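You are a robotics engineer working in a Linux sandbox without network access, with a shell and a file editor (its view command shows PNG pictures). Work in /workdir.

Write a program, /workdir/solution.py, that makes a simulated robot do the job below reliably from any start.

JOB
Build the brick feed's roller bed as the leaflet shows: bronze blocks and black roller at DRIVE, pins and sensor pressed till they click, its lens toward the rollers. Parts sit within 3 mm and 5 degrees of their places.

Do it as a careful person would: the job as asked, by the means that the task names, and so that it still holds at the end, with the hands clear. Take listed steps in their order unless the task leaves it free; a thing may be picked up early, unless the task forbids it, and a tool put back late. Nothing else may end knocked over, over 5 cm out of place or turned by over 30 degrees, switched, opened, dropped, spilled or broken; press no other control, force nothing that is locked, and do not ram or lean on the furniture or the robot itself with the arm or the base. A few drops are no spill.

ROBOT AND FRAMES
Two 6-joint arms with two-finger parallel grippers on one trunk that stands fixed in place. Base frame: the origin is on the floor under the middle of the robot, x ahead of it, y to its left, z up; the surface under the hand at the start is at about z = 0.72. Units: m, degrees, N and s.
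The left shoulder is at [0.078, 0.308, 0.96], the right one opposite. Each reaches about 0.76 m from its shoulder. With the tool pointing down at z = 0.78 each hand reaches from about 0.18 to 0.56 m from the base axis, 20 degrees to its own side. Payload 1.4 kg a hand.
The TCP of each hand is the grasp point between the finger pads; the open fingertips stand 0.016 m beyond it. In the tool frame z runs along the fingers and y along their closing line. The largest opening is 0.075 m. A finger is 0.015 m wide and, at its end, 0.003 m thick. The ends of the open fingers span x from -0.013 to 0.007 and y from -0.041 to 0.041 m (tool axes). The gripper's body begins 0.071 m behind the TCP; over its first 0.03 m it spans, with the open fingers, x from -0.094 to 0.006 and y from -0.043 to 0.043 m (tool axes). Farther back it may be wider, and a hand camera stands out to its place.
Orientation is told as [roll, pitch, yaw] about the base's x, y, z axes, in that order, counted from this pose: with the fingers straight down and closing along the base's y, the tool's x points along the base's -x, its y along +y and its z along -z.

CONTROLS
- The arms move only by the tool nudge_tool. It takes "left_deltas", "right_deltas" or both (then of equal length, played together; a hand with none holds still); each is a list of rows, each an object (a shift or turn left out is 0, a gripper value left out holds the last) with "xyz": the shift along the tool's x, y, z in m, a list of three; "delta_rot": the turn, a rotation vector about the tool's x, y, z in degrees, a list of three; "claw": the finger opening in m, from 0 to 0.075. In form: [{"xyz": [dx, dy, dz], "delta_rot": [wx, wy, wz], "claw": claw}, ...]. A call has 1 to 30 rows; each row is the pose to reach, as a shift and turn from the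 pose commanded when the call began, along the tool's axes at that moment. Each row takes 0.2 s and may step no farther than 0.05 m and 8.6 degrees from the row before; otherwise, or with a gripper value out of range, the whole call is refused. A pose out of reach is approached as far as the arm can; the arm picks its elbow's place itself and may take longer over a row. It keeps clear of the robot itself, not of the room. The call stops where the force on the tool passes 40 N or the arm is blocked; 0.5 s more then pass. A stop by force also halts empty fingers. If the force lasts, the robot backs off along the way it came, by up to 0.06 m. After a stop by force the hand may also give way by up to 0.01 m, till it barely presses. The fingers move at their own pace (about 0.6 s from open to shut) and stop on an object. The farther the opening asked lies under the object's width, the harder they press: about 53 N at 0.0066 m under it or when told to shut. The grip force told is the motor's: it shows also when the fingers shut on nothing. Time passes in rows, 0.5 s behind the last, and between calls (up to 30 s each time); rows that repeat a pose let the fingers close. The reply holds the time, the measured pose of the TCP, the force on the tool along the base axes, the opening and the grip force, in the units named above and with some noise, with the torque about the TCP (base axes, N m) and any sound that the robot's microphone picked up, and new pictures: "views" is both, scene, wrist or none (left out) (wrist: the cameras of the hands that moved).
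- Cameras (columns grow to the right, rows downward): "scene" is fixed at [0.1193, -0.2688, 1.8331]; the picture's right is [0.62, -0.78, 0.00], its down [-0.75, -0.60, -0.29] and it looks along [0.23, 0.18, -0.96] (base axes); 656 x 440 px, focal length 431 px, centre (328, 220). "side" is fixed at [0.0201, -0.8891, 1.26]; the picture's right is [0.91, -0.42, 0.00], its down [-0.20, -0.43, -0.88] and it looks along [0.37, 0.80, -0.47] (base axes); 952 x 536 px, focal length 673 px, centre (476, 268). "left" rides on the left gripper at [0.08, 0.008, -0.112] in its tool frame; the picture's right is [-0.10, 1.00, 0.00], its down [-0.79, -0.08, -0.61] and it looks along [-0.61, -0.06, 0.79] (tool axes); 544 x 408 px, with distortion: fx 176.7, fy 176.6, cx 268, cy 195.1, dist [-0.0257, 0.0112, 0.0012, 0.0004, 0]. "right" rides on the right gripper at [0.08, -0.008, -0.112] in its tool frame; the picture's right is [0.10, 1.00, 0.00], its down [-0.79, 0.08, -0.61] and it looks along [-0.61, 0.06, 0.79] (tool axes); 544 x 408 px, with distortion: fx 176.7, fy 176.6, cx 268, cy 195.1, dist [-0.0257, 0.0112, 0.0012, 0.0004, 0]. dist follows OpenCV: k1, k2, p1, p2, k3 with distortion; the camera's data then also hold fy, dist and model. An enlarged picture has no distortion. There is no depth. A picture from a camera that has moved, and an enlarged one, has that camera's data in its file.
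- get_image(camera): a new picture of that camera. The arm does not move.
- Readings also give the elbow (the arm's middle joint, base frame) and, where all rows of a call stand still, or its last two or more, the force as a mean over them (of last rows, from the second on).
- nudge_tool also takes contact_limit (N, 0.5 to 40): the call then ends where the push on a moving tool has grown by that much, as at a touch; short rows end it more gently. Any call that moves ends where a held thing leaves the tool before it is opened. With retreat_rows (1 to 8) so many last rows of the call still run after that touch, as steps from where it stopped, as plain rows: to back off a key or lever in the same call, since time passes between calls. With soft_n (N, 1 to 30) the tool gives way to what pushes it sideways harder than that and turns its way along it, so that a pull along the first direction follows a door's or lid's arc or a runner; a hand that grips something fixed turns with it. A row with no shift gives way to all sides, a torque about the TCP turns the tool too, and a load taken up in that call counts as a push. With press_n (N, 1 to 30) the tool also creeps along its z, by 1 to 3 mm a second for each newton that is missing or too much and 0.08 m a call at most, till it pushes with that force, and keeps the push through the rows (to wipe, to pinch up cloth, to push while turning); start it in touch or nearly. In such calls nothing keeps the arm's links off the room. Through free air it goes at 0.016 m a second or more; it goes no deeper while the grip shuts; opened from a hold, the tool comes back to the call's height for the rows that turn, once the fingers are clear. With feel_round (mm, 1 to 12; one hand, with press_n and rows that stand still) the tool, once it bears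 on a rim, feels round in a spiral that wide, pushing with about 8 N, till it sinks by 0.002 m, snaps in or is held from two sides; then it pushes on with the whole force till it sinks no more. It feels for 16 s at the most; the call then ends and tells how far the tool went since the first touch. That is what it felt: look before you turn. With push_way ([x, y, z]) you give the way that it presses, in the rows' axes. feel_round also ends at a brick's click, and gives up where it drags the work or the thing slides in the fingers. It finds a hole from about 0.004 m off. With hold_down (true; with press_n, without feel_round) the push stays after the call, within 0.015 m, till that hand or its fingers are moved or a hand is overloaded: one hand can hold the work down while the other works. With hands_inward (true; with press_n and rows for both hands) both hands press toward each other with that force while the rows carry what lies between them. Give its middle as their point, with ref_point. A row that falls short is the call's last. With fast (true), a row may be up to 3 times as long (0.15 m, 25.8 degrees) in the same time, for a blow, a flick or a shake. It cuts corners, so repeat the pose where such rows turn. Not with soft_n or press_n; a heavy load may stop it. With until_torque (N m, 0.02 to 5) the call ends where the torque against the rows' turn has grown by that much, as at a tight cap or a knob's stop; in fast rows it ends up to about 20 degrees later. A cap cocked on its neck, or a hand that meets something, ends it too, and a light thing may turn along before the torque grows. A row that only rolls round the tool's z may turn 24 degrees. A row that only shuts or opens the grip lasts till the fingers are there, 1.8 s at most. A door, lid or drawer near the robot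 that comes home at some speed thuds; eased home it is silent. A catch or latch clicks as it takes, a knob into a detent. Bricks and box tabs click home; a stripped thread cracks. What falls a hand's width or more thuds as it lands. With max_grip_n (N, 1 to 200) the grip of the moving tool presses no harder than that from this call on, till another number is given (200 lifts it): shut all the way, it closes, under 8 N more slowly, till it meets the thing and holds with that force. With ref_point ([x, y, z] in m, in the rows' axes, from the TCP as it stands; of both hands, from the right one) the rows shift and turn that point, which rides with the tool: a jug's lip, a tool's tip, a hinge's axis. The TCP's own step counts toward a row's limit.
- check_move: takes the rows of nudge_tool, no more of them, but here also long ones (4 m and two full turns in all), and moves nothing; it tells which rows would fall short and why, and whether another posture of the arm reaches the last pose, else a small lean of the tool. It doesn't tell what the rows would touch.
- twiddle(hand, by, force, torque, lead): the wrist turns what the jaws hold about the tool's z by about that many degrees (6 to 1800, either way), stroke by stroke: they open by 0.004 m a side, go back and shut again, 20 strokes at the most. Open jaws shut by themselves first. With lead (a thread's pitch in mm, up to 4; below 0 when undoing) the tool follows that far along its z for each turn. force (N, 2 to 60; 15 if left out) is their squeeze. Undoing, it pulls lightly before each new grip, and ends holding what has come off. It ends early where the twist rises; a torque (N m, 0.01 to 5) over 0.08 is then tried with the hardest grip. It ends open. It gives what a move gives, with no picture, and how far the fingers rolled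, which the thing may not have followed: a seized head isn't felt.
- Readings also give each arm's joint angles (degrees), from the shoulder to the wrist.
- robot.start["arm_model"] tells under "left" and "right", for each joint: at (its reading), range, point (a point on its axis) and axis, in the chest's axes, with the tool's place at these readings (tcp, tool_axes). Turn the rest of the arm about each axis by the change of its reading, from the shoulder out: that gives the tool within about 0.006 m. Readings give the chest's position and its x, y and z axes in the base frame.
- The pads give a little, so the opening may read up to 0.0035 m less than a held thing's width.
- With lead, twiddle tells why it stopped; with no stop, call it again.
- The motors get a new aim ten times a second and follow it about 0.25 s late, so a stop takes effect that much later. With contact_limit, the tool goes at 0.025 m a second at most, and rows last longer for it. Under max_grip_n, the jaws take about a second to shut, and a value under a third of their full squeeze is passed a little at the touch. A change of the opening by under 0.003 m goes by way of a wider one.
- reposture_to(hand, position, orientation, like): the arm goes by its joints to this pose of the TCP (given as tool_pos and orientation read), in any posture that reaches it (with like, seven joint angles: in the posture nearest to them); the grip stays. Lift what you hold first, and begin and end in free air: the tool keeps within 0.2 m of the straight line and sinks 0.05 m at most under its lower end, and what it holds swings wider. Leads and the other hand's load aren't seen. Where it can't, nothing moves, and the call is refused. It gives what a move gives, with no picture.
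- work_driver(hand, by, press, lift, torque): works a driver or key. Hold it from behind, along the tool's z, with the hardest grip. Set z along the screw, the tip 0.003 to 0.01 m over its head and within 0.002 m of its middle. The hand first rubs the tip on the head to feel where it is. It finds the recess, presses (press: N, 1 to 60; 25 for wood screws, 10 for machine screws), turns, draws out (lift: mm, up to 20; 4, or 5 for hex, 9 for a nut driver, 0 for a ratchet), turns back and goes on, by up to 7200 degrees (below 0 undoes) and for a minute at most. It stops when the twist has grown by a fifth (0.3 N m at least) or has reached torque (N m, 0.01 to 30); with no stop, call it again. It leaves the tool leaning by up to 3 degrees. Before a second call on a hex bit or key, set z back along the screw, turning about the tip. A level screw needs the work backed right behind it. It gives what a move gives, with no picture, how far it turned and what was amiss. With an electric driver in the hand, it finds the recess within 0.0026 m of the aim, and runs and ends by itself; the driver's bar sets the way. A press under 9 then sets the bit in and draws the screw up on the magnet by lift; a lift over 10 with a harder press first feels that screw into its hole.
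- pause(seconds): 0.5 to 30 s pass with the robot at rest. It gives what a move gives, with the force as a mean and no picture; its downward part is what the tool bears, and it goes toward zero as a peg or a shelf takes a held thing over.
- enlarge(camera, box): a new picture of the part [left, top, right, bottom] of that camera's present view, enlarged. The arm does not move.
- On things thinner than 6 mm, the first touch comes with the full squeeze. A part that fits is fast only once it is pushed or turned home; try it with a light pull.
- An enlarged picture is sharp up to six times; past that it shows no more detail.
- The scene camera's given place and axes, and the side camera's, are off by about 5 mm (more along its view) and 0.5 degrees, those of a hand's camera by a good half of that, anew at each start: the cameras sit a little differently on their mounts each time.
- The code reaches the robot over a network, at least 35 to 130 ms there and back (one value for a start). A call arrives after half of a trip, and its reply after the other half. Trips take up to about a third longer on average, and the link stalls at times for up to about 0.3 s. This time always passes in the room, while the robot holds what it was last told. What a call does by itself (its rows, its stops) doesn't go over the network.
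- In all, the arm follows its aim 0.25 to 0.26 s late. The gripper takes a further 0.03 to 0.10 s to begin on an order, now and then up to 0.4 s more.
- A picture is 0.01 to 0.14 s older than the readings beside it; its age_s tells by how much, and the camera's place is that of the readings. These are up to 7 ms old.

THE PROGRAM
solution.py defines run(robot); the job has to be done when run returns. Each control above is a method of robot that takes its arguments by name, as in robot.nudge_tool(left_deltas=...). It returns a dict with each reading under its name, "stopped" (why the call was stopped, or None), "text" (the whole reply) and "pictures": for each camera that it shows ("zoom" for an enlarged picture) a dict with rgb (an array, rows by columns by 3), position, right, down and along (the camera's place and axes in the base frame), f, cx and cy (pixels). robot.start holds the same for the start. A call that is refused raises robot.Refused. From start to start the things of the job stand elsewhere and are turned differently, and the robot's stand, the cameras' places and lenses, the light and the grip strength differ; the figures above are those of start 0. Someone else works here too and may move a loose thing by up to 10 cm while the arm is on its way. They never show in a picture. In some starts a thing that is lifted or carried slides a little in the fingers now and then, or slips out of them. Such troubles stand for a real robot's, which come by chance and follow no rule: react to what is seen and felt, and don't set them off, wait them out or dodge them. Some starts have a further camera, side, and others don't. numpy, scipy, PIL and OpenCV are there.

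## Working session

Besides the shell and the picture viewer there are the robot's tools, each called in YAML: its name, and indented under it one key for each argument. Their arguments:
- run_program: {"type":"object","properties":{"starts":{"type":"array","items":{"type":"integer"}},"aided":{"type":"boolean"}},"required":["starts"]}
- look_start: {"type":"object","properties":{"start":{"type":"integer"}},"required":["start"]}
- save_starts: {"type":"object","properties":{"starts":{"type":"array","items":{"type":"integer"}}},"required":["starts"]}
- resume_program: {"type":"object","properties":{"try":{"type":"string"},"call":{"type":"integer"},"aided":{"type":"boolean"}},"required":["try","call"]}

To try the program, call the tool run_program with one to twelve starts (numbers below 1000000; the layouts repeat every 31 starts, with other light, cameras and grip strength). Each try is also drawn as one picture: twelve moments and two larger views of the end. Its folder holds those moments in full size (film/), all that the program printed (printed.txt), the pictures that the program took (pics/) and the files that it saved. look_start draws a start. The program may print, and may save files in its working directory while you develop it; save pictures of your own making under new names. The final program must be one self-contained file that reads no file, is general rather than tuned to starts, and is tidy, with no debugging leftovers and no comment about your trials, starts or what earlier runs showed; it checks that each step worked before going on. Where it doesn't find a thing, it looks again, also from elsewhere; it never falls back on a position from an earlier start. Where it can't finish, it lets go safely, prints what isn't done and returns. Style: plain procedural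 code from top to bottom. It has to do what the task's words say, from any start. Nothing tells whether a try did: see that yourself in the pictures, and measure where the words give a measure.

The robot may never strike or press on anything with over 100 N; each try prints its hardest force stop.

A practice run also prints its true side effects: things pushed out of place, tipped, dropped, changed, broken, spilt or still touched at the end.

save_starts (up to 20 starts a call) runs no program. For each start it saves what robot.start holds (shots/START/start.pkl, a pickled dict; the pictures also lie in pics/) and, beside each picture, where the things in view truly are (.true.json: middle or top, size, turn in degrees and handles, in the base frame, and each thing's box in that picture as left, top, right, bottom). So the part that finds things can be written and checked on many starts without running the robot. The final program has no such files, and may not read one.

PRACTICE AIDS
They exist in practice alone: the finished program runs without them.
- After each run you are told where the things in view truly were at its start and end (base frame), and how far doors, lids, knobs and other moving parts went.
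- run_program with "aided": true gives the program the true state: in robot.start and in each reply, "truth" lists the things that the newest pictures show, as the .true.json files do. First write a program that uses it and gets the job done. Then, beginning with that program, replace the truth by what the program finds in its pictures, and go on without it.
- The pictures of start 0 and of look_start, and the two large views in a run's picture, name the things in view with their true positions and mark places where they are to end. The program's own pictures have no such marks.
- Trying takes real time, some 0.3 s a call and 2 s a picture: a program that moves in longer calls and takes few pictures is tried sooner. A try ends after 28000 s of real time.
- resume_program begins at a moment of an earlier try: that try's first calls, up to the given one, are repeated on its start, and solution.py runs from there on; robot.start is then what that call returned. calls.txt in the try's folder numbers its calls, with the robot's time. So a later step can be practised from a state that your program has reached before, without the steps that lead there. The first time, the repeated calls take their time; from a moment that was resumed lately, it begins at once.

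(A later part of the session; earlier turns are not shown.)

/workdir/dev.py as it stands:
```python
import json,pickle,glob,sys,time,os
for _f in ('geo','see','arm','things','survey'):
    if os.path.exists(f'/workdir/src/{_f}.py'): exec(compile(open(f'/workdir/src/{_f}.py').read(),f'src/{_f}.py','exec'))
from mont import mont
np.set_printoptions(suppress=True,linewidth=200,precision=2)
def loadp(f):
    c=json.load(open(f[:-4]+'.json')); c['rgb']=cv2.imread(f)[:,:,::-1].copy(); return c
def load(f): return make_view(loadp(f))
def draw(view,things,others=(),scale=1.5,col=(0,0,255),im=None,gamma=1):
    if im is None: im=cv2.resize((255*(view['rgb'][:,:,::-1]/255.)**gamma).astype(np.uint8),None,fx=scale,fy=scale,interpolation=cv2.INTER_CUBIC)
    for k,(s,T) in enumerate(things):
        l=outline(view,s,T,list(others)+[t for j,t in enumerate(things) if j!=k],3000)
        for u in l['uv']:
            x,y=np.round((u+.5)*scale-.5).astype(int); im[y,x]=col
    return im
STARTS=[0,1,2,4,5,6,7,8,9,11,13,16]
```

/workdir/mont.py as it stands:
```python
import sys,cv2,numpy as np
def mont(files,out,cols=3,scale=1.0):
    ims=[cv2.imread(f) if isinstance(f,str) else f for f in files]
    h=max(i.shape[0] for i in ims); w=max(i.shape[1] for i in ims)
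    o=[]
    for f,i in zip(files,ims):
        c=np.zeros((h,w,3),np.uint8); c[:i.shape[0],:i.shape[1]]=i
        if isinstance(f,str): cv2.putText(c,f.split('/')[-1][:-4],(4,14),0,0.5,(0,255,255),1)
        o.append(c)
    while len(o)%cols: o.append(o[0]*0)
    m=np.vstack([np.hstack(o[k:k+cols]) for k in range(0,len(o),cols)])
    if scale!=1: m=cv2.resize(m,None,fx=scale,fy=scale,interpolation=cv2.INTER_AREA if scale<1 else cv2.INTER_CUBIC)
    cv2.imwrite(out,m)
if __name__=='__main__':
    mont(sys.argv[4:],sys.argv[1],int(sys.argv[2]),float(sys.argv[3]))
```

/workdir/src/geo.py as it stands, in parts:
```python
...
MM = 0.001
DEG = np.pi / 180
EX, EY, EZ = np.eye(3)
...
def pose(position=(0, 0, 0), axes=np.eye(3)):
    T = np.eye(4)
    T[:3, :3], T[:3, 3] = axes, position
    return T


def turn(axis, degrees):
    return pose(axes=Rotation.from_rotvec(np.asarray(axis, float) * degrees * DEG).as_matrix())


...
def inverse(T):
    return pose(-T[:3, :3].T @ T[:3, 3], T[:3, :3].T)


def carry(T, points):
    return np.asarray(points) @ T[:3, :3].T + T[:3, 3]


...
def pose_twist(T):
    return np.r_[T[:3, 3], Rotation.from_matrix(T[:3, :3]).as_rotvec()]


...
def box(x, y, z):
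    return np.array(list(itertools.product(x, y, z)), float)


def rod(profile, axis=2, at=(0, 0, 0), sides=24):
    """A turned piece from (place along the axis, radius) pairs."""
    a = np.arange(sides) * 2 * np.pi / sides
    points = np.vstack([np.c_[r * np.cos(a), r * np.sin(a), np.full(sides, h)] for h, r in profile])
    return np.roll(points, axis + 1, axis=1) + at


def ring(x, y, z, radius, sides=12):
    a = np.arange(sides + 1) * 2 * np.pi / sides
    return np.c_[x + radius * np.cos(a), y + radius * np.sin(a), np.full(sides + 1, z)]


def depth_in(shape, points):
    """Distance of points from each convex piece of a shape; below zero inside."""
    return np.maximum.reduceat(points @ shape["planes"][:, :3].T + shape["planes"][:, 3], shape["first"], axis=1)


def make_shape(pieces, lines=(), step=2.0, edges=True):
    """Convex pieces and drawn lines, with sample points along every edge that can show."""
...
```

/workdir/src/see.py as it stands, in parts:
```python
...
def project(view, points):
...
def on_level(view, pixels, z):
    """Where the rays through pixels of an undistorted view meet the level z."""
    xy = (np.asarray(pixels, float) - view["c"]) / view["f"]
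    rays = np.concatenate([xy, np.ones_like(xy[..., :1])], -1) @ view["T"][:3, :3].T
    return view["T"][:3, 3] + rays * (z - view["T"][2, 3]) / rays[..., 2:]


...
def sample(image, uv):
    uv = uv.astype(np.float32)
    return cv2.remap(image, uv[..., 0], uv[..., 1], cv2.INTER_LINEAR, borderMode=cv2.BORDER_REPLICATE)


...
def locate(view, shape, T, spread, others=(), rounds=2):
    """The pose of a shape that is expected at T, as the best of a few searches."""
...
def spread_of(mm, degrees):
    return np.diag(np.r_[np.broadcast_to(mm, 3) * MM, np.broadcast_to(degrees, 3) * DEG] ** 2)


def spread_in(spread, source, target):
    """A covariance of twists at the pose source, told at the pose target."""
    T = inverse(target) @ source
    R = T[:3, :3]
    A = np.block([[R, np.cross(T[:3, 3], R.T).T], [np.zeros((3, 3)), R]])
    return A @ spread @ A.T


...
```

View /workdir/pics/a.png

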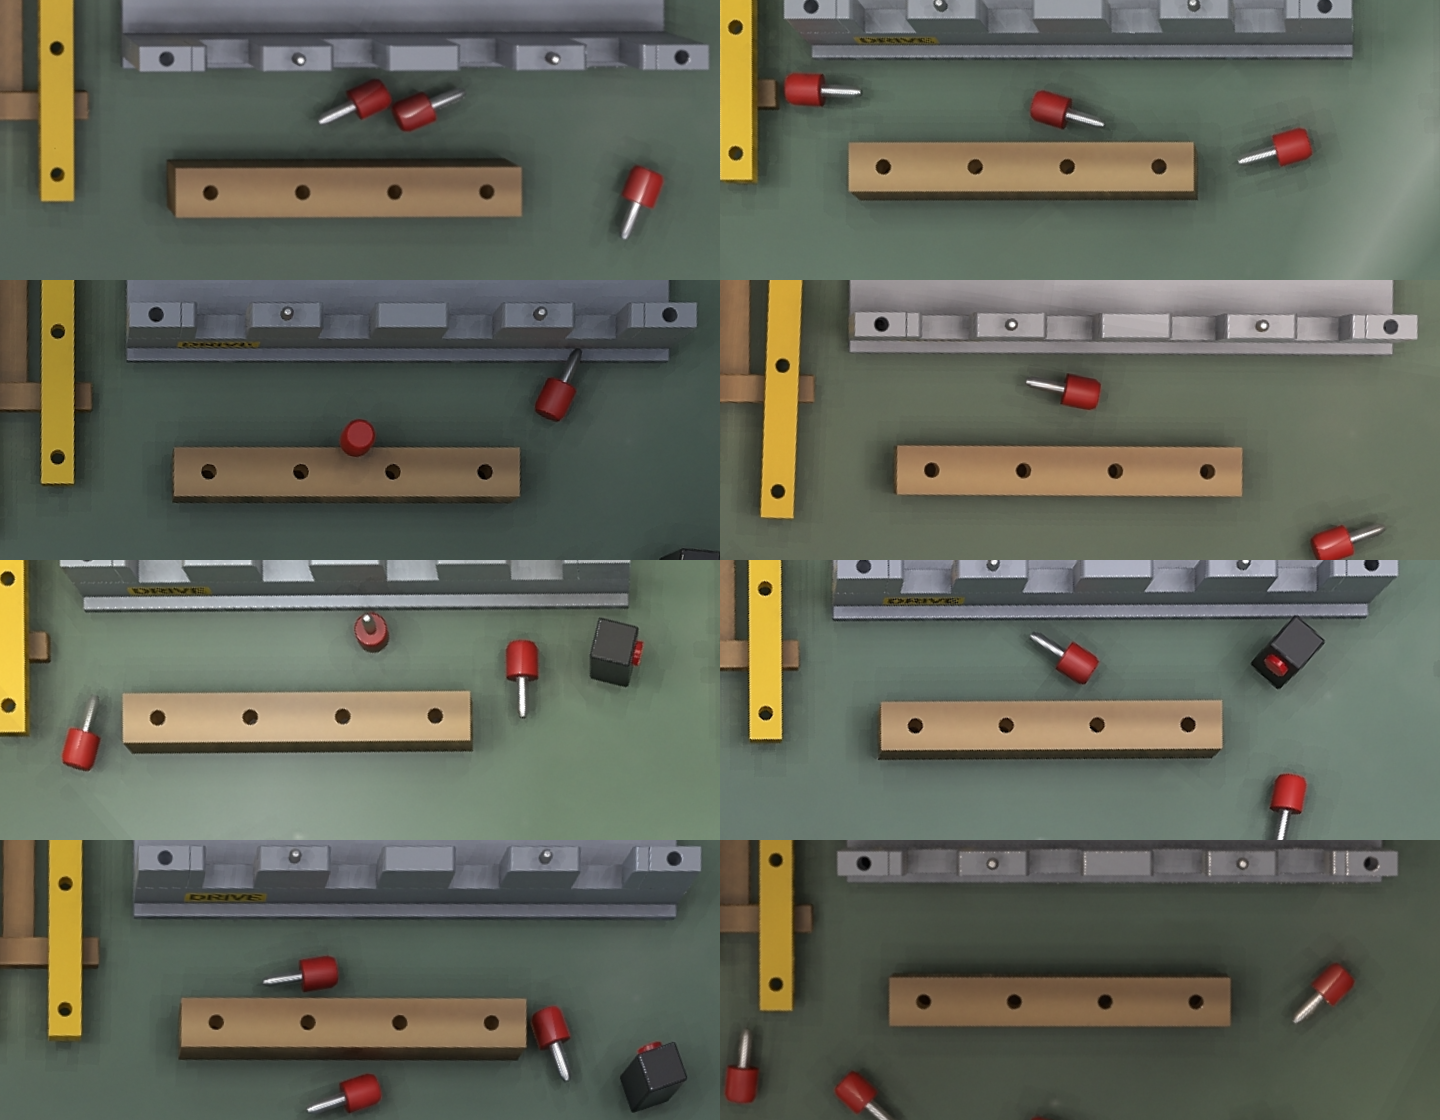

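```bash
cd /workdir && cat > src/things.py <<'E'


# ------------------------------------------------------------------ the frame and the parts

BENCH = 0.72
WALL_TOP = 54.0


def frame_shape():
    pieces = [box((-82, 82), (-135, 135), (0, 4)), box((76, 118), (-14, 14), (0, 47.5)), box((88.6, 115.4), (-13.4, 13.4), (47.5, 58.3))]
    holes = []
    for x in (-70, 70):
        wall = (x - 5.9, x + 5.9)
        pieces.append(box(wall, (-135, 135), (4, 28)))
        for a, b in ((-135, -102.45), (-77.55, -42.45), (-17.55, 17.55), (42.45, 77.55), (102.45, 135)):
            pieces.append(np.vstack([box(wall, (a, b), (28, WALL_TOP - 1.9)),
                                     box(wall, (a + 1.4 * (a > -135), b - 1.4 * (b < 135)), (WALL_TOP,))]))
        for side in (-1, 1):
            holes.append(ring(x, 122 * side, WALL_TOP, 3.5))
            pieces.append(rod([(WALL_TOP, 2.8), (59, 2.8), (62, 1.5)], at=(x, 60 * side, 0), sides=12))
    return make_shape(pieces, holes)


def block_shape():
    pieces = [box((-4.4, 4.4), (-9.25, 9.25), (-13, -0.6))]
    for side in (-1, 1):
        for end, across in ((12.05, (-6.4, 6.4)), (15, (6.4, 9.25)), (15, (-9.25, -6.4))):
            pieces.append(np.vstack([box((4.4 * side, end * side), across, (-13, 9.5)), box((6.1 * side, end * side), across, (13,))]))
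    return make_shape(pieces, step=1.0)


def roller_shape(pulley):
    pieces = [rod([(-59, 18), (59, 18)], 0, sides=36), rod([(-83, 4), (83, 4)], 0, sides=16)]
    return make_shape(pieces + [rod([(83, 15), (95, 15)], 0)] * pulley)


FRAME = frame_shape()
BLOCK = block_shape()
BAR = make_shape([box((-135, 135), (-8, 8), (-5, 5))], [ring(x, 0, z, 3.4) for x in (-122, -60, 60, 122) for z in (-5, 5)])
PIN = make_shape([rod([(-8.6, 8), (5.4, 8), (8.6, 6.6)]), rod([(-8.6, 2.75), (-24.8, 2.75), (-28.6, 1.55)], sides=12)], step=1.0)
SENSOR = make_shape([box((-10, 10), (-10, 10), (-20, 20)), rod([(10, 5), (13, 5)], 0, (0, 0, 12))], step=1.0)
E
cat > t.py <<'E'
exec(open('dev.py').read())
import matplotlib; matplotlib.use('Agg'); import matplotlib.pyplot as plt
fig,ax=plt.subplots(2,2,figsize=(16,12)); ax=ax.ravel(); rng=np.random.default_rng(0)
for s in STARTS:
    v=pickle.load(open(f'/tmp/sv{s}.pkl','rb'))
    tr=json.load(open(f'shots/{s}/pics/000_scene.true.json')); tr=tr if isinstance(tr,list) else tr['things']
    d=[t for t in tr if 'drive' in t['name']][0]['centre']; F=pose((round(d[0],2)+0.11,d[1]+0.271,0.72))
    T,C,sh=locate(v,FRAME,F,spread_of(8,0.6),rounds=3); v['T']=F@inverse(T)@v['T']; v['memo']={}; pickle.dump((v,F,tr),open(f'/tmp/lv{s}.pkl','wb'))
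    im=np.log(cv2.GaussianBlur(v['rgb'].astype(np.float32),(0,0),1)+8)
    def at(p): return sample(im,project(v,p)[None])[0]
    b=at(np.c_[rng.uniform(.2,.8,3000),rng.uniform(-.3,.3,3000),np.full(3000,.72)]); f=lambda a:np.c_[a[:,0]-a[:,1],a[:,2]-a[:,1],a.mean(1)]
    g=b[(b[:,1]>b[:,0]+.03)&(b[:,1]>b[:,2]+.03)]; ref=np.median(f(g),0)
    U=lambda lo,hi,n=40:rng.uniform(lo,hi,(n,3))*MM
    sets={'g':carry(F,U((-330,-200,0),(-240,0,0),150)),'b':carry(F,U((-60,-130,30),(60,130,30))),'tan':carry(F,U((-148,-50,22),(-132,100,22))),'c':carry(F,U((160,-180,20),(170,180,30)))}
    for t in tr:
        c=np.array(t['centre']); n=t['name']
        if 'block' in n: sets['orange' if 'bronze' in n else 'gray']=np.vstack([sets.get('orange' if 'bronze' in n else 'gray',np.zeros((0,3))),c+U((-6,-6,-6),(6,6,6),25 if 'bronze' in n else 8)])
        if 'keeper' in n: sets['y']=c+U((-50,-2,0),(50,2,0))
        if 'drive' in n: sets['k']=c+U((-12,-50,0),(12,50,0))
        if 'steel' in n: sets['m']=c+U((-15,-50,0),(15,50,0))
        if 'pin' in n: sets['r']=c+U((-3,-3,0),(3,3,0),15)
    print(s,round(sh,2),pose_twist(inverse(F)@T)/[MM,MM,MM,DEG,DEG,DEG],ref,np.median(f(at(sets['b'])),0),np.median(f(at(sets['gray'])),0))
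    for k,p in sets.items():
        x=f(at(p))-ref; ax[0].scatter(x[:,0],x[:,1],c=k,s=5); ax[1].scatter(x[:,0],x[:,2],c=k,s=5); ax[2].scatter(x[:,0],x[:,1],c=k,s=5); ax[3].scatter(x[:,1],x[:,2],c=k,s=5)
ax[2].set_xlim(-.2,.5); ax[2].set_ylim(-.3,.4); ax[3].set_xlim(-.5,.5)
for a in ax: a.grid()
plt.tight_layout(); plt.savefig('pics/a.png',dpi=85)
E
python3 t.py
```

```text
Traceback (most recent call last):
  File "/workdir/t.py", line 2, in <module>
    import matplotlib; matplotlib.use('Agg'); import matplotlib.pyplot as plt
    ^^^^^^^^^^^^^^^^^
ModuleNotFoundError: No module named 'matplotlib'
```

View /workdir/pics/a.png

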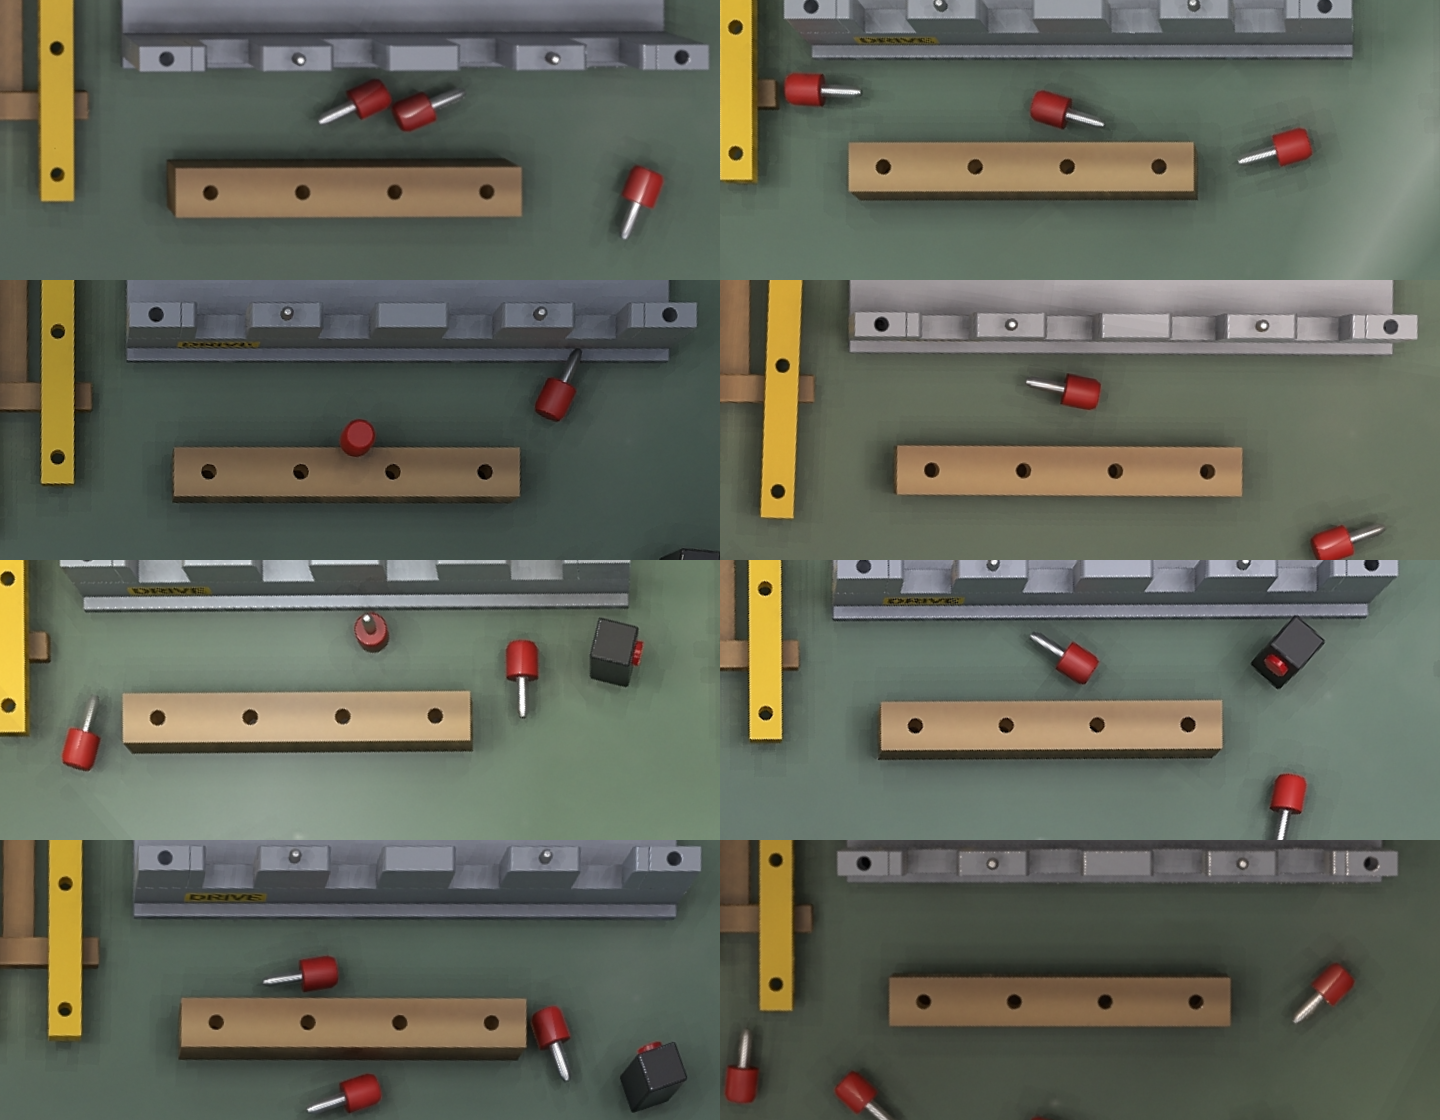

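```bash
cd /workdir && python3 - <<'E'
s=open('t.py').read()
s=s.replace("import matplotlib; matplotlib.use('Agg'); import matplotlib.pyplot as plt\n","").replace("fig,ax=plt.subplots(2,2,figsize=(16,12)); ax=ax.ravel(); ","A={};")
a=s.index("        x=f(at(p))-ref")
s=s[:a]+'''        A.setdefault(k,[]).append(f(at(p))-ref)
names=dict(g='bench',b='frame',tan='wood',c='paper',orange='bronze',gray='nylon',y='bar',k='black',m='steel',r='red')
for k in A:
    x=np.vstack(A[k]); print('%7s'%names[k],'R/G',np.percentile(x[:,0],[2,15,50,85,98]),'B/G',np.percentile(x[:,1],[2,15,50,85,98]),'L',np.percentile(x[:,2],[2,15,50,85,98]))
'''
open('t.py','w').write(s)
E
python3 t.py
```

```text
0 0.94 [-1.49 -6.76  4.63 -0.13 -0.28 -0.31] [-0.11 -0.15  4.7 ] [0.   0.02 5.07] [ 0.06 -0.12  4.89]
1 0.95 [-1.15 -5.13 -0.59 -0.04  0.28  0.21] [-0.13 -0.1   4.56] [-0.02  0.08  4.99] [ 0.04 -0.06  4.82]
2 0.94 [ 2.86  8.82 -0.81  0.13 -0.33  0.07] [-0.14 -0.13  4.7 ] [-0.02  0.04  5.03] [ 0.03 -0.1   4.86]
4 0.94 [-9.14 -8.    0.8  -0.14  0.29 -0.05] [-0.16 -0.08  4.43] [-0.05  0.1   4.73] [ 0.01 -0.04  4.69]
5 0.94 [-4.8  -9.34  4.82 -0.31 -0.17 -0.28] [-0.08 -0.15  4.63] [0.04 0.01 5.13] [ 0.08 -0.13  4.83]
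6 0.96 [ 4.83 11.53  8.74  0.04 -0.31  0.4 ] [-0.13 -0.17  4.81] [-0.02  0.01  5.15] [ 0.03 -0.15  5.06]
7 0.97 [ 0.83  8.25  7.01  0.42 -0.4  -0.25] [-0.14 -0.12  4.75] [-0.03  0.06  5.1 ] [ 0.03 -0.08  4.93]
8 0.87 [ 10.48  -7.2  -12.75  -0.38  -0.25   0.02] [-0.09 -0.16  4.38] [0.02 0.02 4.79] [ 0.08 -0.13  4.61]
9 0.95 [  6.09  -1.09 -12.91   0.08  -0.31   0.29] [-0.13 -0.09  4.77] [-0.01  0.08  5.14] [ 0.03 -0.05  4.89]
11 0.93 [-14.09  -8.51  -2.08  -0.36   0.36   0.22] [-0.14 -0.12  4.39] [-0.01  0.07  4.68] [ 0.04 -0.08  4.54]
13 0.92 [ -0.91 -11.72  -0.57  -0.52  -0.18   0.39] [-0.13 -0.18  4.54] [-0.01  0.    4.87] [ 0.04 -0.14  4.72]
16 0.94 [ -8.31 -11.46   3.07  -0.23   0.1   -0.18] [-0.14 -0.11  4.62] [-0.02  0.08  4.92] [ 0.03 -0.08  4.78]
  bench R/G [-0.04 -0.02 -0.    0.02  0.2 ] B/G [-0.08 -0.04  0.    0.03  0.06] L [-0.17 -0.02  0.07  0.26  0.49]
  frame R/G [0.1  0.11 0.12 0.12 0.16] B/G [0.03 0.17 0.18 0.19 0.2 ] L [-0.25  0.24  0.35  0.44  0.57]
   wood R/G [0.27 0.3  0.32 0.35 0.48] B/G [-0.28 -0.19 -0.16 -0.11 -0.03] L [-1.01  0.09  0.25  0.33  0.49]
  paper R/G [-0.02  0.13  0.16  0.17  0.36] B/G [-0.71  0.01  0.05  0.09  0.12] L [-0.52 -0.31  0.35  0.45  0.48]
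 bronze R/G [0.35 0.41 0.44 0.54 0.66] B/G [-1.04 -0.79 -0.63 -0.57 -0.51] L [-1.22 -0.63  0.04  0.32  0.42]
  nylon R/G [0.15 0.16 0.17 0.18 0.18] B/G [0.   0.02 0.03 0.05 0.06] L [-0.12  0.    0.2   0.61  0.75]
  black R/G [0.12 0.14 0.15 0.17 0.19] B/G [0.09 0.11 0.13 0.15 0.17] L [-0.87 -0.76 -0.63 -0.48 -0.34]
  steel R/G [0.05 0.08 0.12 0.14 0.15] B/G [0.07 0.09 0.12 0.15 0.19] L [-0.33 -0.05  0.24  0.74  0.93]
    bar R/G [0.3  0.31 0.33 0.33 0.34] B/G [-1.08 -1.05 -0.98 -0.84 -0.8 ] L [0.17 0.2  0.24 0.31 0.34]
    red R/G [0.1  0.13 0.45 0.96 1.13] B/G [0.03 0.06 0.1  0.13 0.15] L [-0.61 -0.29 -0.01  0.54  0.77]
```

```bash
cd /workdir && python3 - <<'E'
s=open('src/things.py').read()
a=s.index("def roller_shape")
s=s[:a]+'''def roller_shape(pulley):
    pieces = [rod([(-59, 18), (59, 18)], 0, sides=36), rod([(-83, 4), (-59, 4)], 0, sides=16), rod([(59, 4), (83, 4)], 0, sides=16)]
    return make_shape(pieces + [rod([(83, 15), (95, 15)], 0)] * pulley)


FRAME = frame_shape()
BLOCK = block_shape()
BAR = make_shape([box((-135, 135), (-8, 8), (-5, 5))], [ring(x, 0, z, 3.4) for x in (-122, -60, 60, 122) for z in (-5, 5)])
PIN = make_shape([rod([(-8.6, 8), (5.4, 8), (8.6, 6.6)]), rod([(-8.6, 2.75), (-24.8, 2.75), (-28.6, 1.55)], sides=12)], step=1.0)
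SENSOR = make_shape([box((-10, 10), (-10, 10), (-20, 20)), rod([(10, 5), (13, 5)], 0, (0, 0, 12))], step=1.0)
HOLDER = make_shape([box((-84.5, 84.5), (-11.5, 11.5), (-11, 11))])

UPRIGHT, OVER = np.eye(4), turn(EX, 180)
ON_FACE, ON_END = turn(EX, 90), turn(EY, 90)
BLOCK_RESTS = [UPRIGHT, OVER, ON_FACE, ON_END]

# For each kind: its shape, the colours of its pieces, the ways it can rest, how many there are and its half width in mm.
KINDS = {
    "holder": dict(shape=HOLDER, colours=["wood"], rests=[UPRIGHT], count=1, half=11),
    "drive roller": dict(shape=roller_shape(1), colours=["black", "steel", "steel", "bronze"], rests=[UPRIGHT], count=1, half=18),
    "steel roller": dict(shape=roller_shape(0), colours=["steel"] * 3, rests=[UPRIGHT], count=3, half=18),
    "bar": dict(shape=BAR, colours=["yellow"], rests=[UPRIGHT], count=2, half=8),
    "sensor": dict(shape=SENSOR, colours=["black", "red"], rests=[UPRIGHT, OVER, ON_FACE, inverse(ON_FACE), inverse(ON_END)], count=1, half=10),
    "pin": dict(shape=PIN, colours=["red", "steel"], rests=[ON_END, UPRIGHT, OVER], count=4, half=8),
    "bronze block": dict(shape=BLOCK, colours=["bronze"] * 7, rests=BLOCK_RESTS, count=2, half=9),
    "nylon block": dict(shape=BLOCK, colours=["white"] * 7, rests=BLOCK_RESTS, count=6, half=9),
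}


def corners_of(shape, T):
    return carry(T, np.vstack(shape["pieces"]))


def resting(shape, T, level):
    """The pose T, raised or lowered until the shape stands on the level."""
    return pose(EZ * (level - corners_of(shape, T)[:, 2].min())) @ T


def solids(things):
    return [(thing["shape"], thing["T"]) for thing in things]
'''
open('src/things.py','w').write(s)
E
cat > src/survey.py <<'E'


# ------------------------------------------------------------------ finding things in a view

AREA = box((170, 850), (-640, 480), (1000 * BENCH,)) * MM
WORLD = {"things": [], "bench colour": {}}


def silhouette(view, things, grow=0):
    mask = np.zeros(view["rgb"].shape[:2], np.uint8)
    for shape, T in things:
        for piece in shape["pieces"]:
            points = carry(T, piece)
            if ((points - view["T"][:3, 3]) @ view["T"][:3, 2]).min() > 0.01:
                cv2.fillConvexPoly(mask, cv2.convexHull(np.round(16 * project(view, points)).astype(np.int32)), 1, shift=4)
    return cv2.dilate(mask, disc(grow)) > 0


def disc(radius):
    return cv2.getStructuringElement(cv2.MORPH_ELLIPSE, (2 * int(round(radius)) + 1,) * 2)


def pixels_per_mm(view, point):
    return view["f"][0] * MM / max((point - view["T"][:3, 3]) @ view["T"][:3, 2], 0.05)


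def colour_masks(view, camera):
    """Which pixels have which colour, judged against the green of the bench."""
    if "masks" not in view["memo"]:
        image = np.log(cv2.GaussianBlur(view["rgb"].astype(np.float32), (0, 0), 0.8) + 8)
        u, v, light = image[..., 0] - image[..., 1], image[..., 2] - image[..., 1], image.mean(2)
        green = (u < -0.03) & (v < -0.03) & (light > 3)
        if camera not in WORLD["bench colour"]:
            WORLD["bench colour"][camera] = np.median(u[green]), np.median(v[green])
        u, v = u - WORLD["bench colour"][camera][0], v - WORLD["bench colour"][camera][1]
        bench = (np.abs(u) < 0.065) & (v > -0.14) & (v < 0.08)
        share, total = (cv2.GaussianBlur(a[::8, ::8].astype(np.float32), (0, 0), 10) for a in (bench, bench * light))
        light -= cv2.resize((total + 1e-4 * np.median(light)) / (share + 1e-4), light.shape[::-1])
        grey = (u >= 0.065) & (u < 0.23) & (v > 0.05) & (v < 0.26)
        yellow = (v < -0.55 - 1.6 * (u - 0.25).clip(0)) & (u > 0.2) & (u < 0.45)
        view["memo"]["masks"] = {
            "bench": bench, "yellow": yellow, "frame": grey & (v > 0.135) & (light > -0.3),
            "steel": grey | ((light > 0.45) & (u > 0.04) & (u < 0.2)), "black": grey & (light < -0.2) | (light < -0.75) & (u < 0.25),
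            "white": (u > 0.11) & (u < 0.23) & (v > -0.04) & (v < 0.085) & (light > -0.45),
            "wood": (u > 0.23) & (u < 0.55) & (v < -0.05) & (v > -0.36), "red": (u > 0.36) & (v > -0.1),
            "bronze": (u > 0.3) & (u < 0.75) & (v < -0.33) & ~yellow, "cloth": (u > 0.62) & (v < -0.3),
            "blue": (u < -0.2) & (v > 0.3)}
    return view["memo"]["masks"]


def find_frame(view, masks):
    """The frame's pose as the view tells it, or None."""
    cells = np.stack(np.meshgrid(np.arange(0.25, 0.85, 0.005), np.arange(-0.5, 0.45, 0.005), [BENCH + 0.03], indexing="ij"), -1)[:, :, 0]
    grey = sample(masks["frame"].astype(np.float32), project(view, cells))
    x, y = np.mgrid[-40:41, -40:41] * 5.0
    tries = []
    for yaw in range(-90, 90, 6):
        a, b = np.abs(x * np.cos(yaw * DEG) + y * np.sin(yaw * DEG)), np.abs(y * np.cos(yaw * DEG) - x * np.sin(yaw * DEG))
        fit = cv2.filter2D(grey, -1, 2.0 * ((a < 78) & (b < 135)) - ((a < 100) & (b < 157)), borderType=cv2.BORDER_CONSTANT)
        tries.append((fit.max(), yaw, cells.reshape(-1, 3)[fit.argmax()]))
    _, yaw, middle = max(tries, key=lambda t: t[0])
    found = [locate(view, FRAME, pose((*middle[:2], BENCH)) @ turn(EZ, yaw + flip), spread_of(7, (0.5, 0.5, 3)), rounds=4) for flip in (0, 180)]
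    T, _, share = max(found, key=lambda f: f[2])
    return T if share > 0.6 else None


def stencil(view, kind, T, window, scale):
    """For each colour of a kind, where it shows in a scaled window of the view."""
    low, size = window
    names = sorted(set(kind["colours"]))
    labels = np.zeros(size[::-1], np.uint8)
    pieces = [carry(T, piece) for piece in kind["shape"]["pieces"]]
    for k in np.argsort([-np.linalg.norm(piece.mean(0) - view["T"][:3, 3]) for piece in pieces]):
        hull = cv2.convexHull(np.round(16 * ((project(view, pieces[k]) - low) * scale - 0.5)).astype(np.int32))
        cv2.fillConvexPoly(labels, hull, names.index(kind["colours"][k]) + 1, shift=4)
    return {name: (labels == k + 1).astype(np.float32) for k, name in enumerate(names)}


def match_rests(view, masks, kind, seed):
    """For each way of resting, the pose near the pixel seed whose outline covers most of the right colours."""
    shape = kind["shape"]
    middle = on_level(view, seed, BENCH + kind["half"] * MM)
    reach = (shape["radius"] + np.linalg.norm(shape["middle"])) / MM
    per_mm = pixels_per_mm(view, middle)
    step = max(0.7, reach / 60)
    scale, half, play = 1 / (step * per_mm), int(1.3 * reach / step), int(0.75 * reach / step)
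    to_window = np.array([[scale, 0, half + play - 0.5 - scale * seed[0]], [0, scale, half + play - 0.5 - scale * seed[1]]])
    gain = {name: 2 * cv2.warpAffine(masks[name].view(np.uint8), to_window, (2 * (half + play),) * 2).astype(np.float32) - 1
            for name in kind["colours"]}
    best = []
    for rest in kind["rests"]:
        tries = []
        for yaw in np.arange(0, 360, min(10.0, 300 / reach)):
            T = resting(shape, pose(middle) @ turn(EZ, yaw) @ rest, BENCH)
            T[:3, 3] = on_level(view, seed, T[2, 3])
            drawn = stencil(view, kind, T, (seed - half / scale, (2 * half,) * 2), scale)
            fit = sum(cv2.matchTemplate(gain[name], drawn[name], cv2.TM_CCORR) * (1 + 3 * (name != kind["colours"][0]) * (name != "steel"))
                      for name in drawn)
            T[:3, 3] = on_level(view, seed + (np.array(cv2.minMaxLoc(fit)[3]) - play) / scale, T[2, 3])
            tries.append((fit.max(), fit.max() / sum(d.sum() for d in drawn.values()), T))
        best.append(max(tries, key=lambda t: t[0]))
    return [(gained / max(b[0] for b in best), T) for gained, filled, T in best if filled > 0.25]


def set_down(view, shape, T, others):
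    """Slides a pose along the line of sight to the lowest place where its main piece clears the other things."""
    way = view["T"][:3, 3] - T[:3, 3]
    hull = shape["pieces"][0] if shape is PIN else np.vstack(shape["pieces"])
    points = np.vstack([hull, shape["points"][::5][depth_in(shape, shape["points"][::5])[:, 0] < MM], hull.mean(0)])
    T = resting({"pieces": [hull]}, T, BENCH) if corners_of(shape, T)[:, 2].min() < BENCH - MM else T
    for lift in np.arange(0, 90) * MM:
        lifted = pose(way / way[2] * lift) @ T
        if all(depth_in(other, carry(inverse(at) @ lifted, points)).min() > -2 * MM for other, at in others):
            return pose(way / way[2] * (lift + 2 * MM * (lift > 0))) @ T
    return T


def find_kind(view, masks, name, count, others):
    """Up to count things of a kind that the masks show, the surest first."""
    kind, found = KINDS[name], []
    shape, masks = kind["shape"], dict(masks)
    per_mm = pixels_per_mm(view, on_level(view, np.array(view["rgb"].shape[1::-1]) / 2, BENCH))
    size = int(1.3 * kind["half"] * per_mm) | 1
    length = int(max(size, shape["radius"] / MM * per_mm)) | 1
    colour = masks[kind["colours"][0]].astype(np.float32)
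    dense = cv2.blur(colour, (size, size))
    merit = (dense > 0.55) * (dense + 2 * cv2.blur(colour, (length, length)))
    for _ in range(count + 5):
        _, top, _, seed = cv2.minMaxLoc(merit)
        if top == 0:
            break
        cv2.circle(merit, seed, size, 0, -1)
        fits = []
        for gained, T in match_rests(view, masks, kind, np.array(seed, float)):
            if gained > 0.7:
                T = set_down(view, shape, T, others)
                level = pose(T[:3, 3])
                spread = spread_in(spread_of((1.5, 1.5, 1), (1.5, 1.5, min(6, 0.2 / shape["radius"]))), level, T)
                T, _, share = locate(view, shape, T, spread, others, 1)
                fits.append((share + gained, share, T))
        if fits and max(f[1] for f in fits) > 0.45:
            _, share, T = max(fits, key=lambda f: f[0])
            found.append({"kind": name, "shape": shape, "T": T, "share": share})
            covered = silhouette(view, [(shape, T)], per_mm)
            merit[covered] = 0
            masks.update({key: masks[key] & ~covered for key in kind["colours"]})
    return sorted(found, key=lambda thing: -thing["share"])[:count]


def large_areas(view, masks):
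    """The pixels of the leaflets and of cloth."""
    per_mm = pixels_per_mm(view, on_level(view, np.array(view["rgb"].shape[1::-1]) / 2, BENCH)) / 4
    areas = []
    for mask, gap, least in ((masks["white"], 2.5, 25), (masks["cloth"], 2.5, 15)):
        small = cv2.morphologyEx(mask[::4, ::4].astype(np.uint8), cv2.MORPH_CLOSE, disc(gap * per_mm))
        contours = cv2.findContours(small, cv2.RETR_EXTERNAL, cv2.CHAIN_APPROX_SIMPLE)[0]
        small = cv2.morphologyEx(cv2.drawContours(small, contours, -1, 1, -1), cv2.MORPH_OPEN, np.ones((int(2 * least * per_mm) | 1,) * 2))
        whole = np.zeros_like(small)
        for contour in cv2.findContours(small, cv2.RETR_EXTERNAL, cv2.CHAIN_APPROX_SIMPLE)[0]:
            cv2.fillConvexPoly(whole, cv2.convexHull(contour), 1)
        areas.append(cv2.resize(whole, mask.shape[::-1], interpolation=cv2.INTER_NEAREST) > 0)
    return areas


def find_things(view, camera, wanted, known, blind):
    """The wanted things {kind: count} in a view, apart from the known ones and outside the blind pixels."""
    masks = colour_masks(view, camera)
    paper, cloth = large_areas(view, masks)
    free = ~(blind | paper | cloth | silhouette(view, solids(t for t in known if t["kind"] != "frame"), 2))
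    on_frame = silhouette(view, solids(t for t in known if t["kind"] == "frame"), 2)
    found = []
    for name, count in wanted.items():
        if count > 0:
            left = {key: mask & free & ~(on_frame & (key in ("steel", "black"))) for key, mask in masks.items()}
            new = find_kind(view, left, name, count, solids(known + found))
            found += new
            if name != "holder":
                free &= ~silhouette(view, solids(new), 2)
    return found
E
cat > t.py <<'E'
exec(open('dev.py').read())
ims=[]
for s in (map(int,sys.argv[1:]) if sys.argv[1:] else STARTS):
    WORLD['bench colour']={}
    v=pickle.load(open(f'/tmp/sv{s}.pkl','rb')); _,F,tr=pickle.load(open(f'/tmp/lv{s}.pkl','rb')); t0=time.time()
    m=colour_masks(v,'scene'); T=find_frame(v,m); v['T']=F@inverse(T)@v['T']; t1=time.time()
    blind=~silhouette(v,[({'pieces':[AREA]},np.eye(4))])
    fr={'kind':'frame','shape':FRAME,'T':F}
    th=find_things(v,'scene',{k:KINDS[k]['count'] for k in KINDS},[fr],blind)
    print(s,'%.1f %.1f s'%(t1-t0,time.time()-t1),len(th),' '.join('%s%d'%(t['kind'][0],100*t['share']) for t in th))
    er=[]
    for t in tr:
        if 'pin' in t['name']: continue
        b=min(th,key=lambda x:np.linalg.norm(x['T'][:3,3]-t['centre'])); er.append(np.abs(b['T'][:3,3]-t['centre']).max()/MM)
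        if b['T'][2,2]<0.9 and 'roller' not in t['name']: er[-1]=-99
    print('    ',np.round(er).astype(int),[int(np.degrees(np.arccos(t['T'][2,2]))) for t in th if t['kind'] in('pin','sensor')],[int((t['T'][2,3]-BENCH)/MM) for t in th if t['kind'] in('pin','sensor')])
    pickle.dump((v['T'],F,th),open(f'/tmp/th{s}.pkl','wb'))
    im=draw(v,solids(th),solids([fr]),1,(255,0,255)); p,c=large_areas(v,m); im[p|c,0]=255
    g=np.stack(np.meshgrid(F[1,3]+np.arange(0.42,-0.4,-0.001),np.arange(0.82,0.2,-0.001)),-1)[...,::-1]
    ims.append(sample(im,project(v,np.dstack([g,np.full(g.shape[:2],0.72)]))))
mont(ims[:4],'pics/a.png',2)
E
python3 t.py
```

```text
0 4.3 19.7 s 17 h78 d83 b99 b88 s91 p89 p81 p79 p74 b99 b96 n94 n93 n91 n88 n86 n85
     [  1   1   0   0   1   1   1   1   6  66 132 199   8   8] [0, 90, 88, 91, 91] [19, 7, 7, 7, 7]
1 3.8 17.8 s 20 h92 d76 s84 s82 s81 b98 b97 s89 p93 p86 p86 p78 b99 b95 n97 n96 n95 n94 n91 n88
     [  1   1   0   1   1   1 -99   0   6   3   2   3   6   7] [0, 89, 89, 90, 90] [19, 7, 7, 7, 7]
2 3.8 18.0 s 19 h82 d85 s92 s91 s83 b98 b97 p93 p92 p89 p80 b95 b90 n98 n92 n92 n91 n90 n89
     [1 1 1 0 1 1 1 0 6 2 2 2 8 8] [89, 90, 90, 90] [7, 7, 7, 7]
4 4.2 16.9 s 20 h81 d80 s92 s91 s85 b99 b99 s96 p100 p92 p90 p88 b100 b98 n96 n96 n96 n95 n94 n92
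     [-99   1   0   1   1   0   1   1   5   3   2   2   8   8] [179, 0, 89, 89, 87] [19, 31, 7, 7, 7]
5 3.1 16.7 s 19 h100 d76 s86 s85 b100 b100 s95 p98 p97 p93 p87 b100 b98 n100 n98 n97 n94 n93 n93
     [  1 -99   1 -99   1   1   1   1   5  66   2   2   7   7] [1, 89, 91, 90, 89] [20, 7, 7, 7, 7]
6 3.6 17.2 s 19 h74 d87 s92 s91 s74 b98 b94 s97 p98 p98 p95 p94 b97 n95 n94 n93 n93 n90 n47
     [104   1   1   1   1   1   1  67   6   2   2   2   8   8] [0, 90, 88, 90, 3] [19, 7, 7, 7, 28]
7 3.6 16.3 s 18 h95 d79 s85 b100 b99 s96 p100 p95 p89 p89 b100 b94 n99 n99 n99 n95 n94 n91
     [  0 -99   1 -99   1   0   0   1   6  67   2  66   8   8] [0, 0, 88, 90, 88] [20, 28, 7, 7, 7]
8 3.0 17.7 s 20 h100 d79 s86 s86 s83 b99 b97 s94 p95 p93 p85 p83 b99 b90 n98 n98 n93 n93 n90 n88
     [  1   1 -99   0   0 -99   0   1   6   2   1   1   6   6] [1, 90, 91, 89, 88] [19, 7, 7, 7, 7]
9 3.3 16.7 s 20 h99 d87 s91 s88 s86 b100 b100 s91 p97 p96 p94 p94 b100 b97 n98 n98 n97 n96 n93 n92
     [  1 -99   1   1   1   1   1   0   5   2   3   2   8   8] [0, 90, 88, 90, 90] [19, 7, 7, 7, 7]
11 3.4 20.2 s 14 h78 d84 s91 s90 s89 b83 b82 s86 p100 p95 p90 p87 b99 b98
     [  1   0 106  65 100  57 228  93   8   2   2   2  14  18] [0, 0, 90, 89, 88] [19, 28, 7, 7, 7]
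13 3.0 19.1 s 14 h45 b98 b98 s46 p95 p93 b98 b94 n96 n95 n94 n92 n56 n49
     [  1   1 106   1   1   0  96   1 189 195 206 273   8   8] [88, 90, 89] [10, 7, 7]
16 2.6 16.6 s 17 h89 d81 b100 b100 s90 p90 p86 p83 p77 b99 b93 n98 n95 n94 n94 n92 n92
     [  1   1   1   1   1   1   1   2   6  66 132 199   8   8] [0, 90, 90, 90, 88] [19, 7, 7, 7, 7]
```

```bash
cd /workdir && python3 t.py 0 11 13 6 >/dev/null
```

```text
(no output)
```

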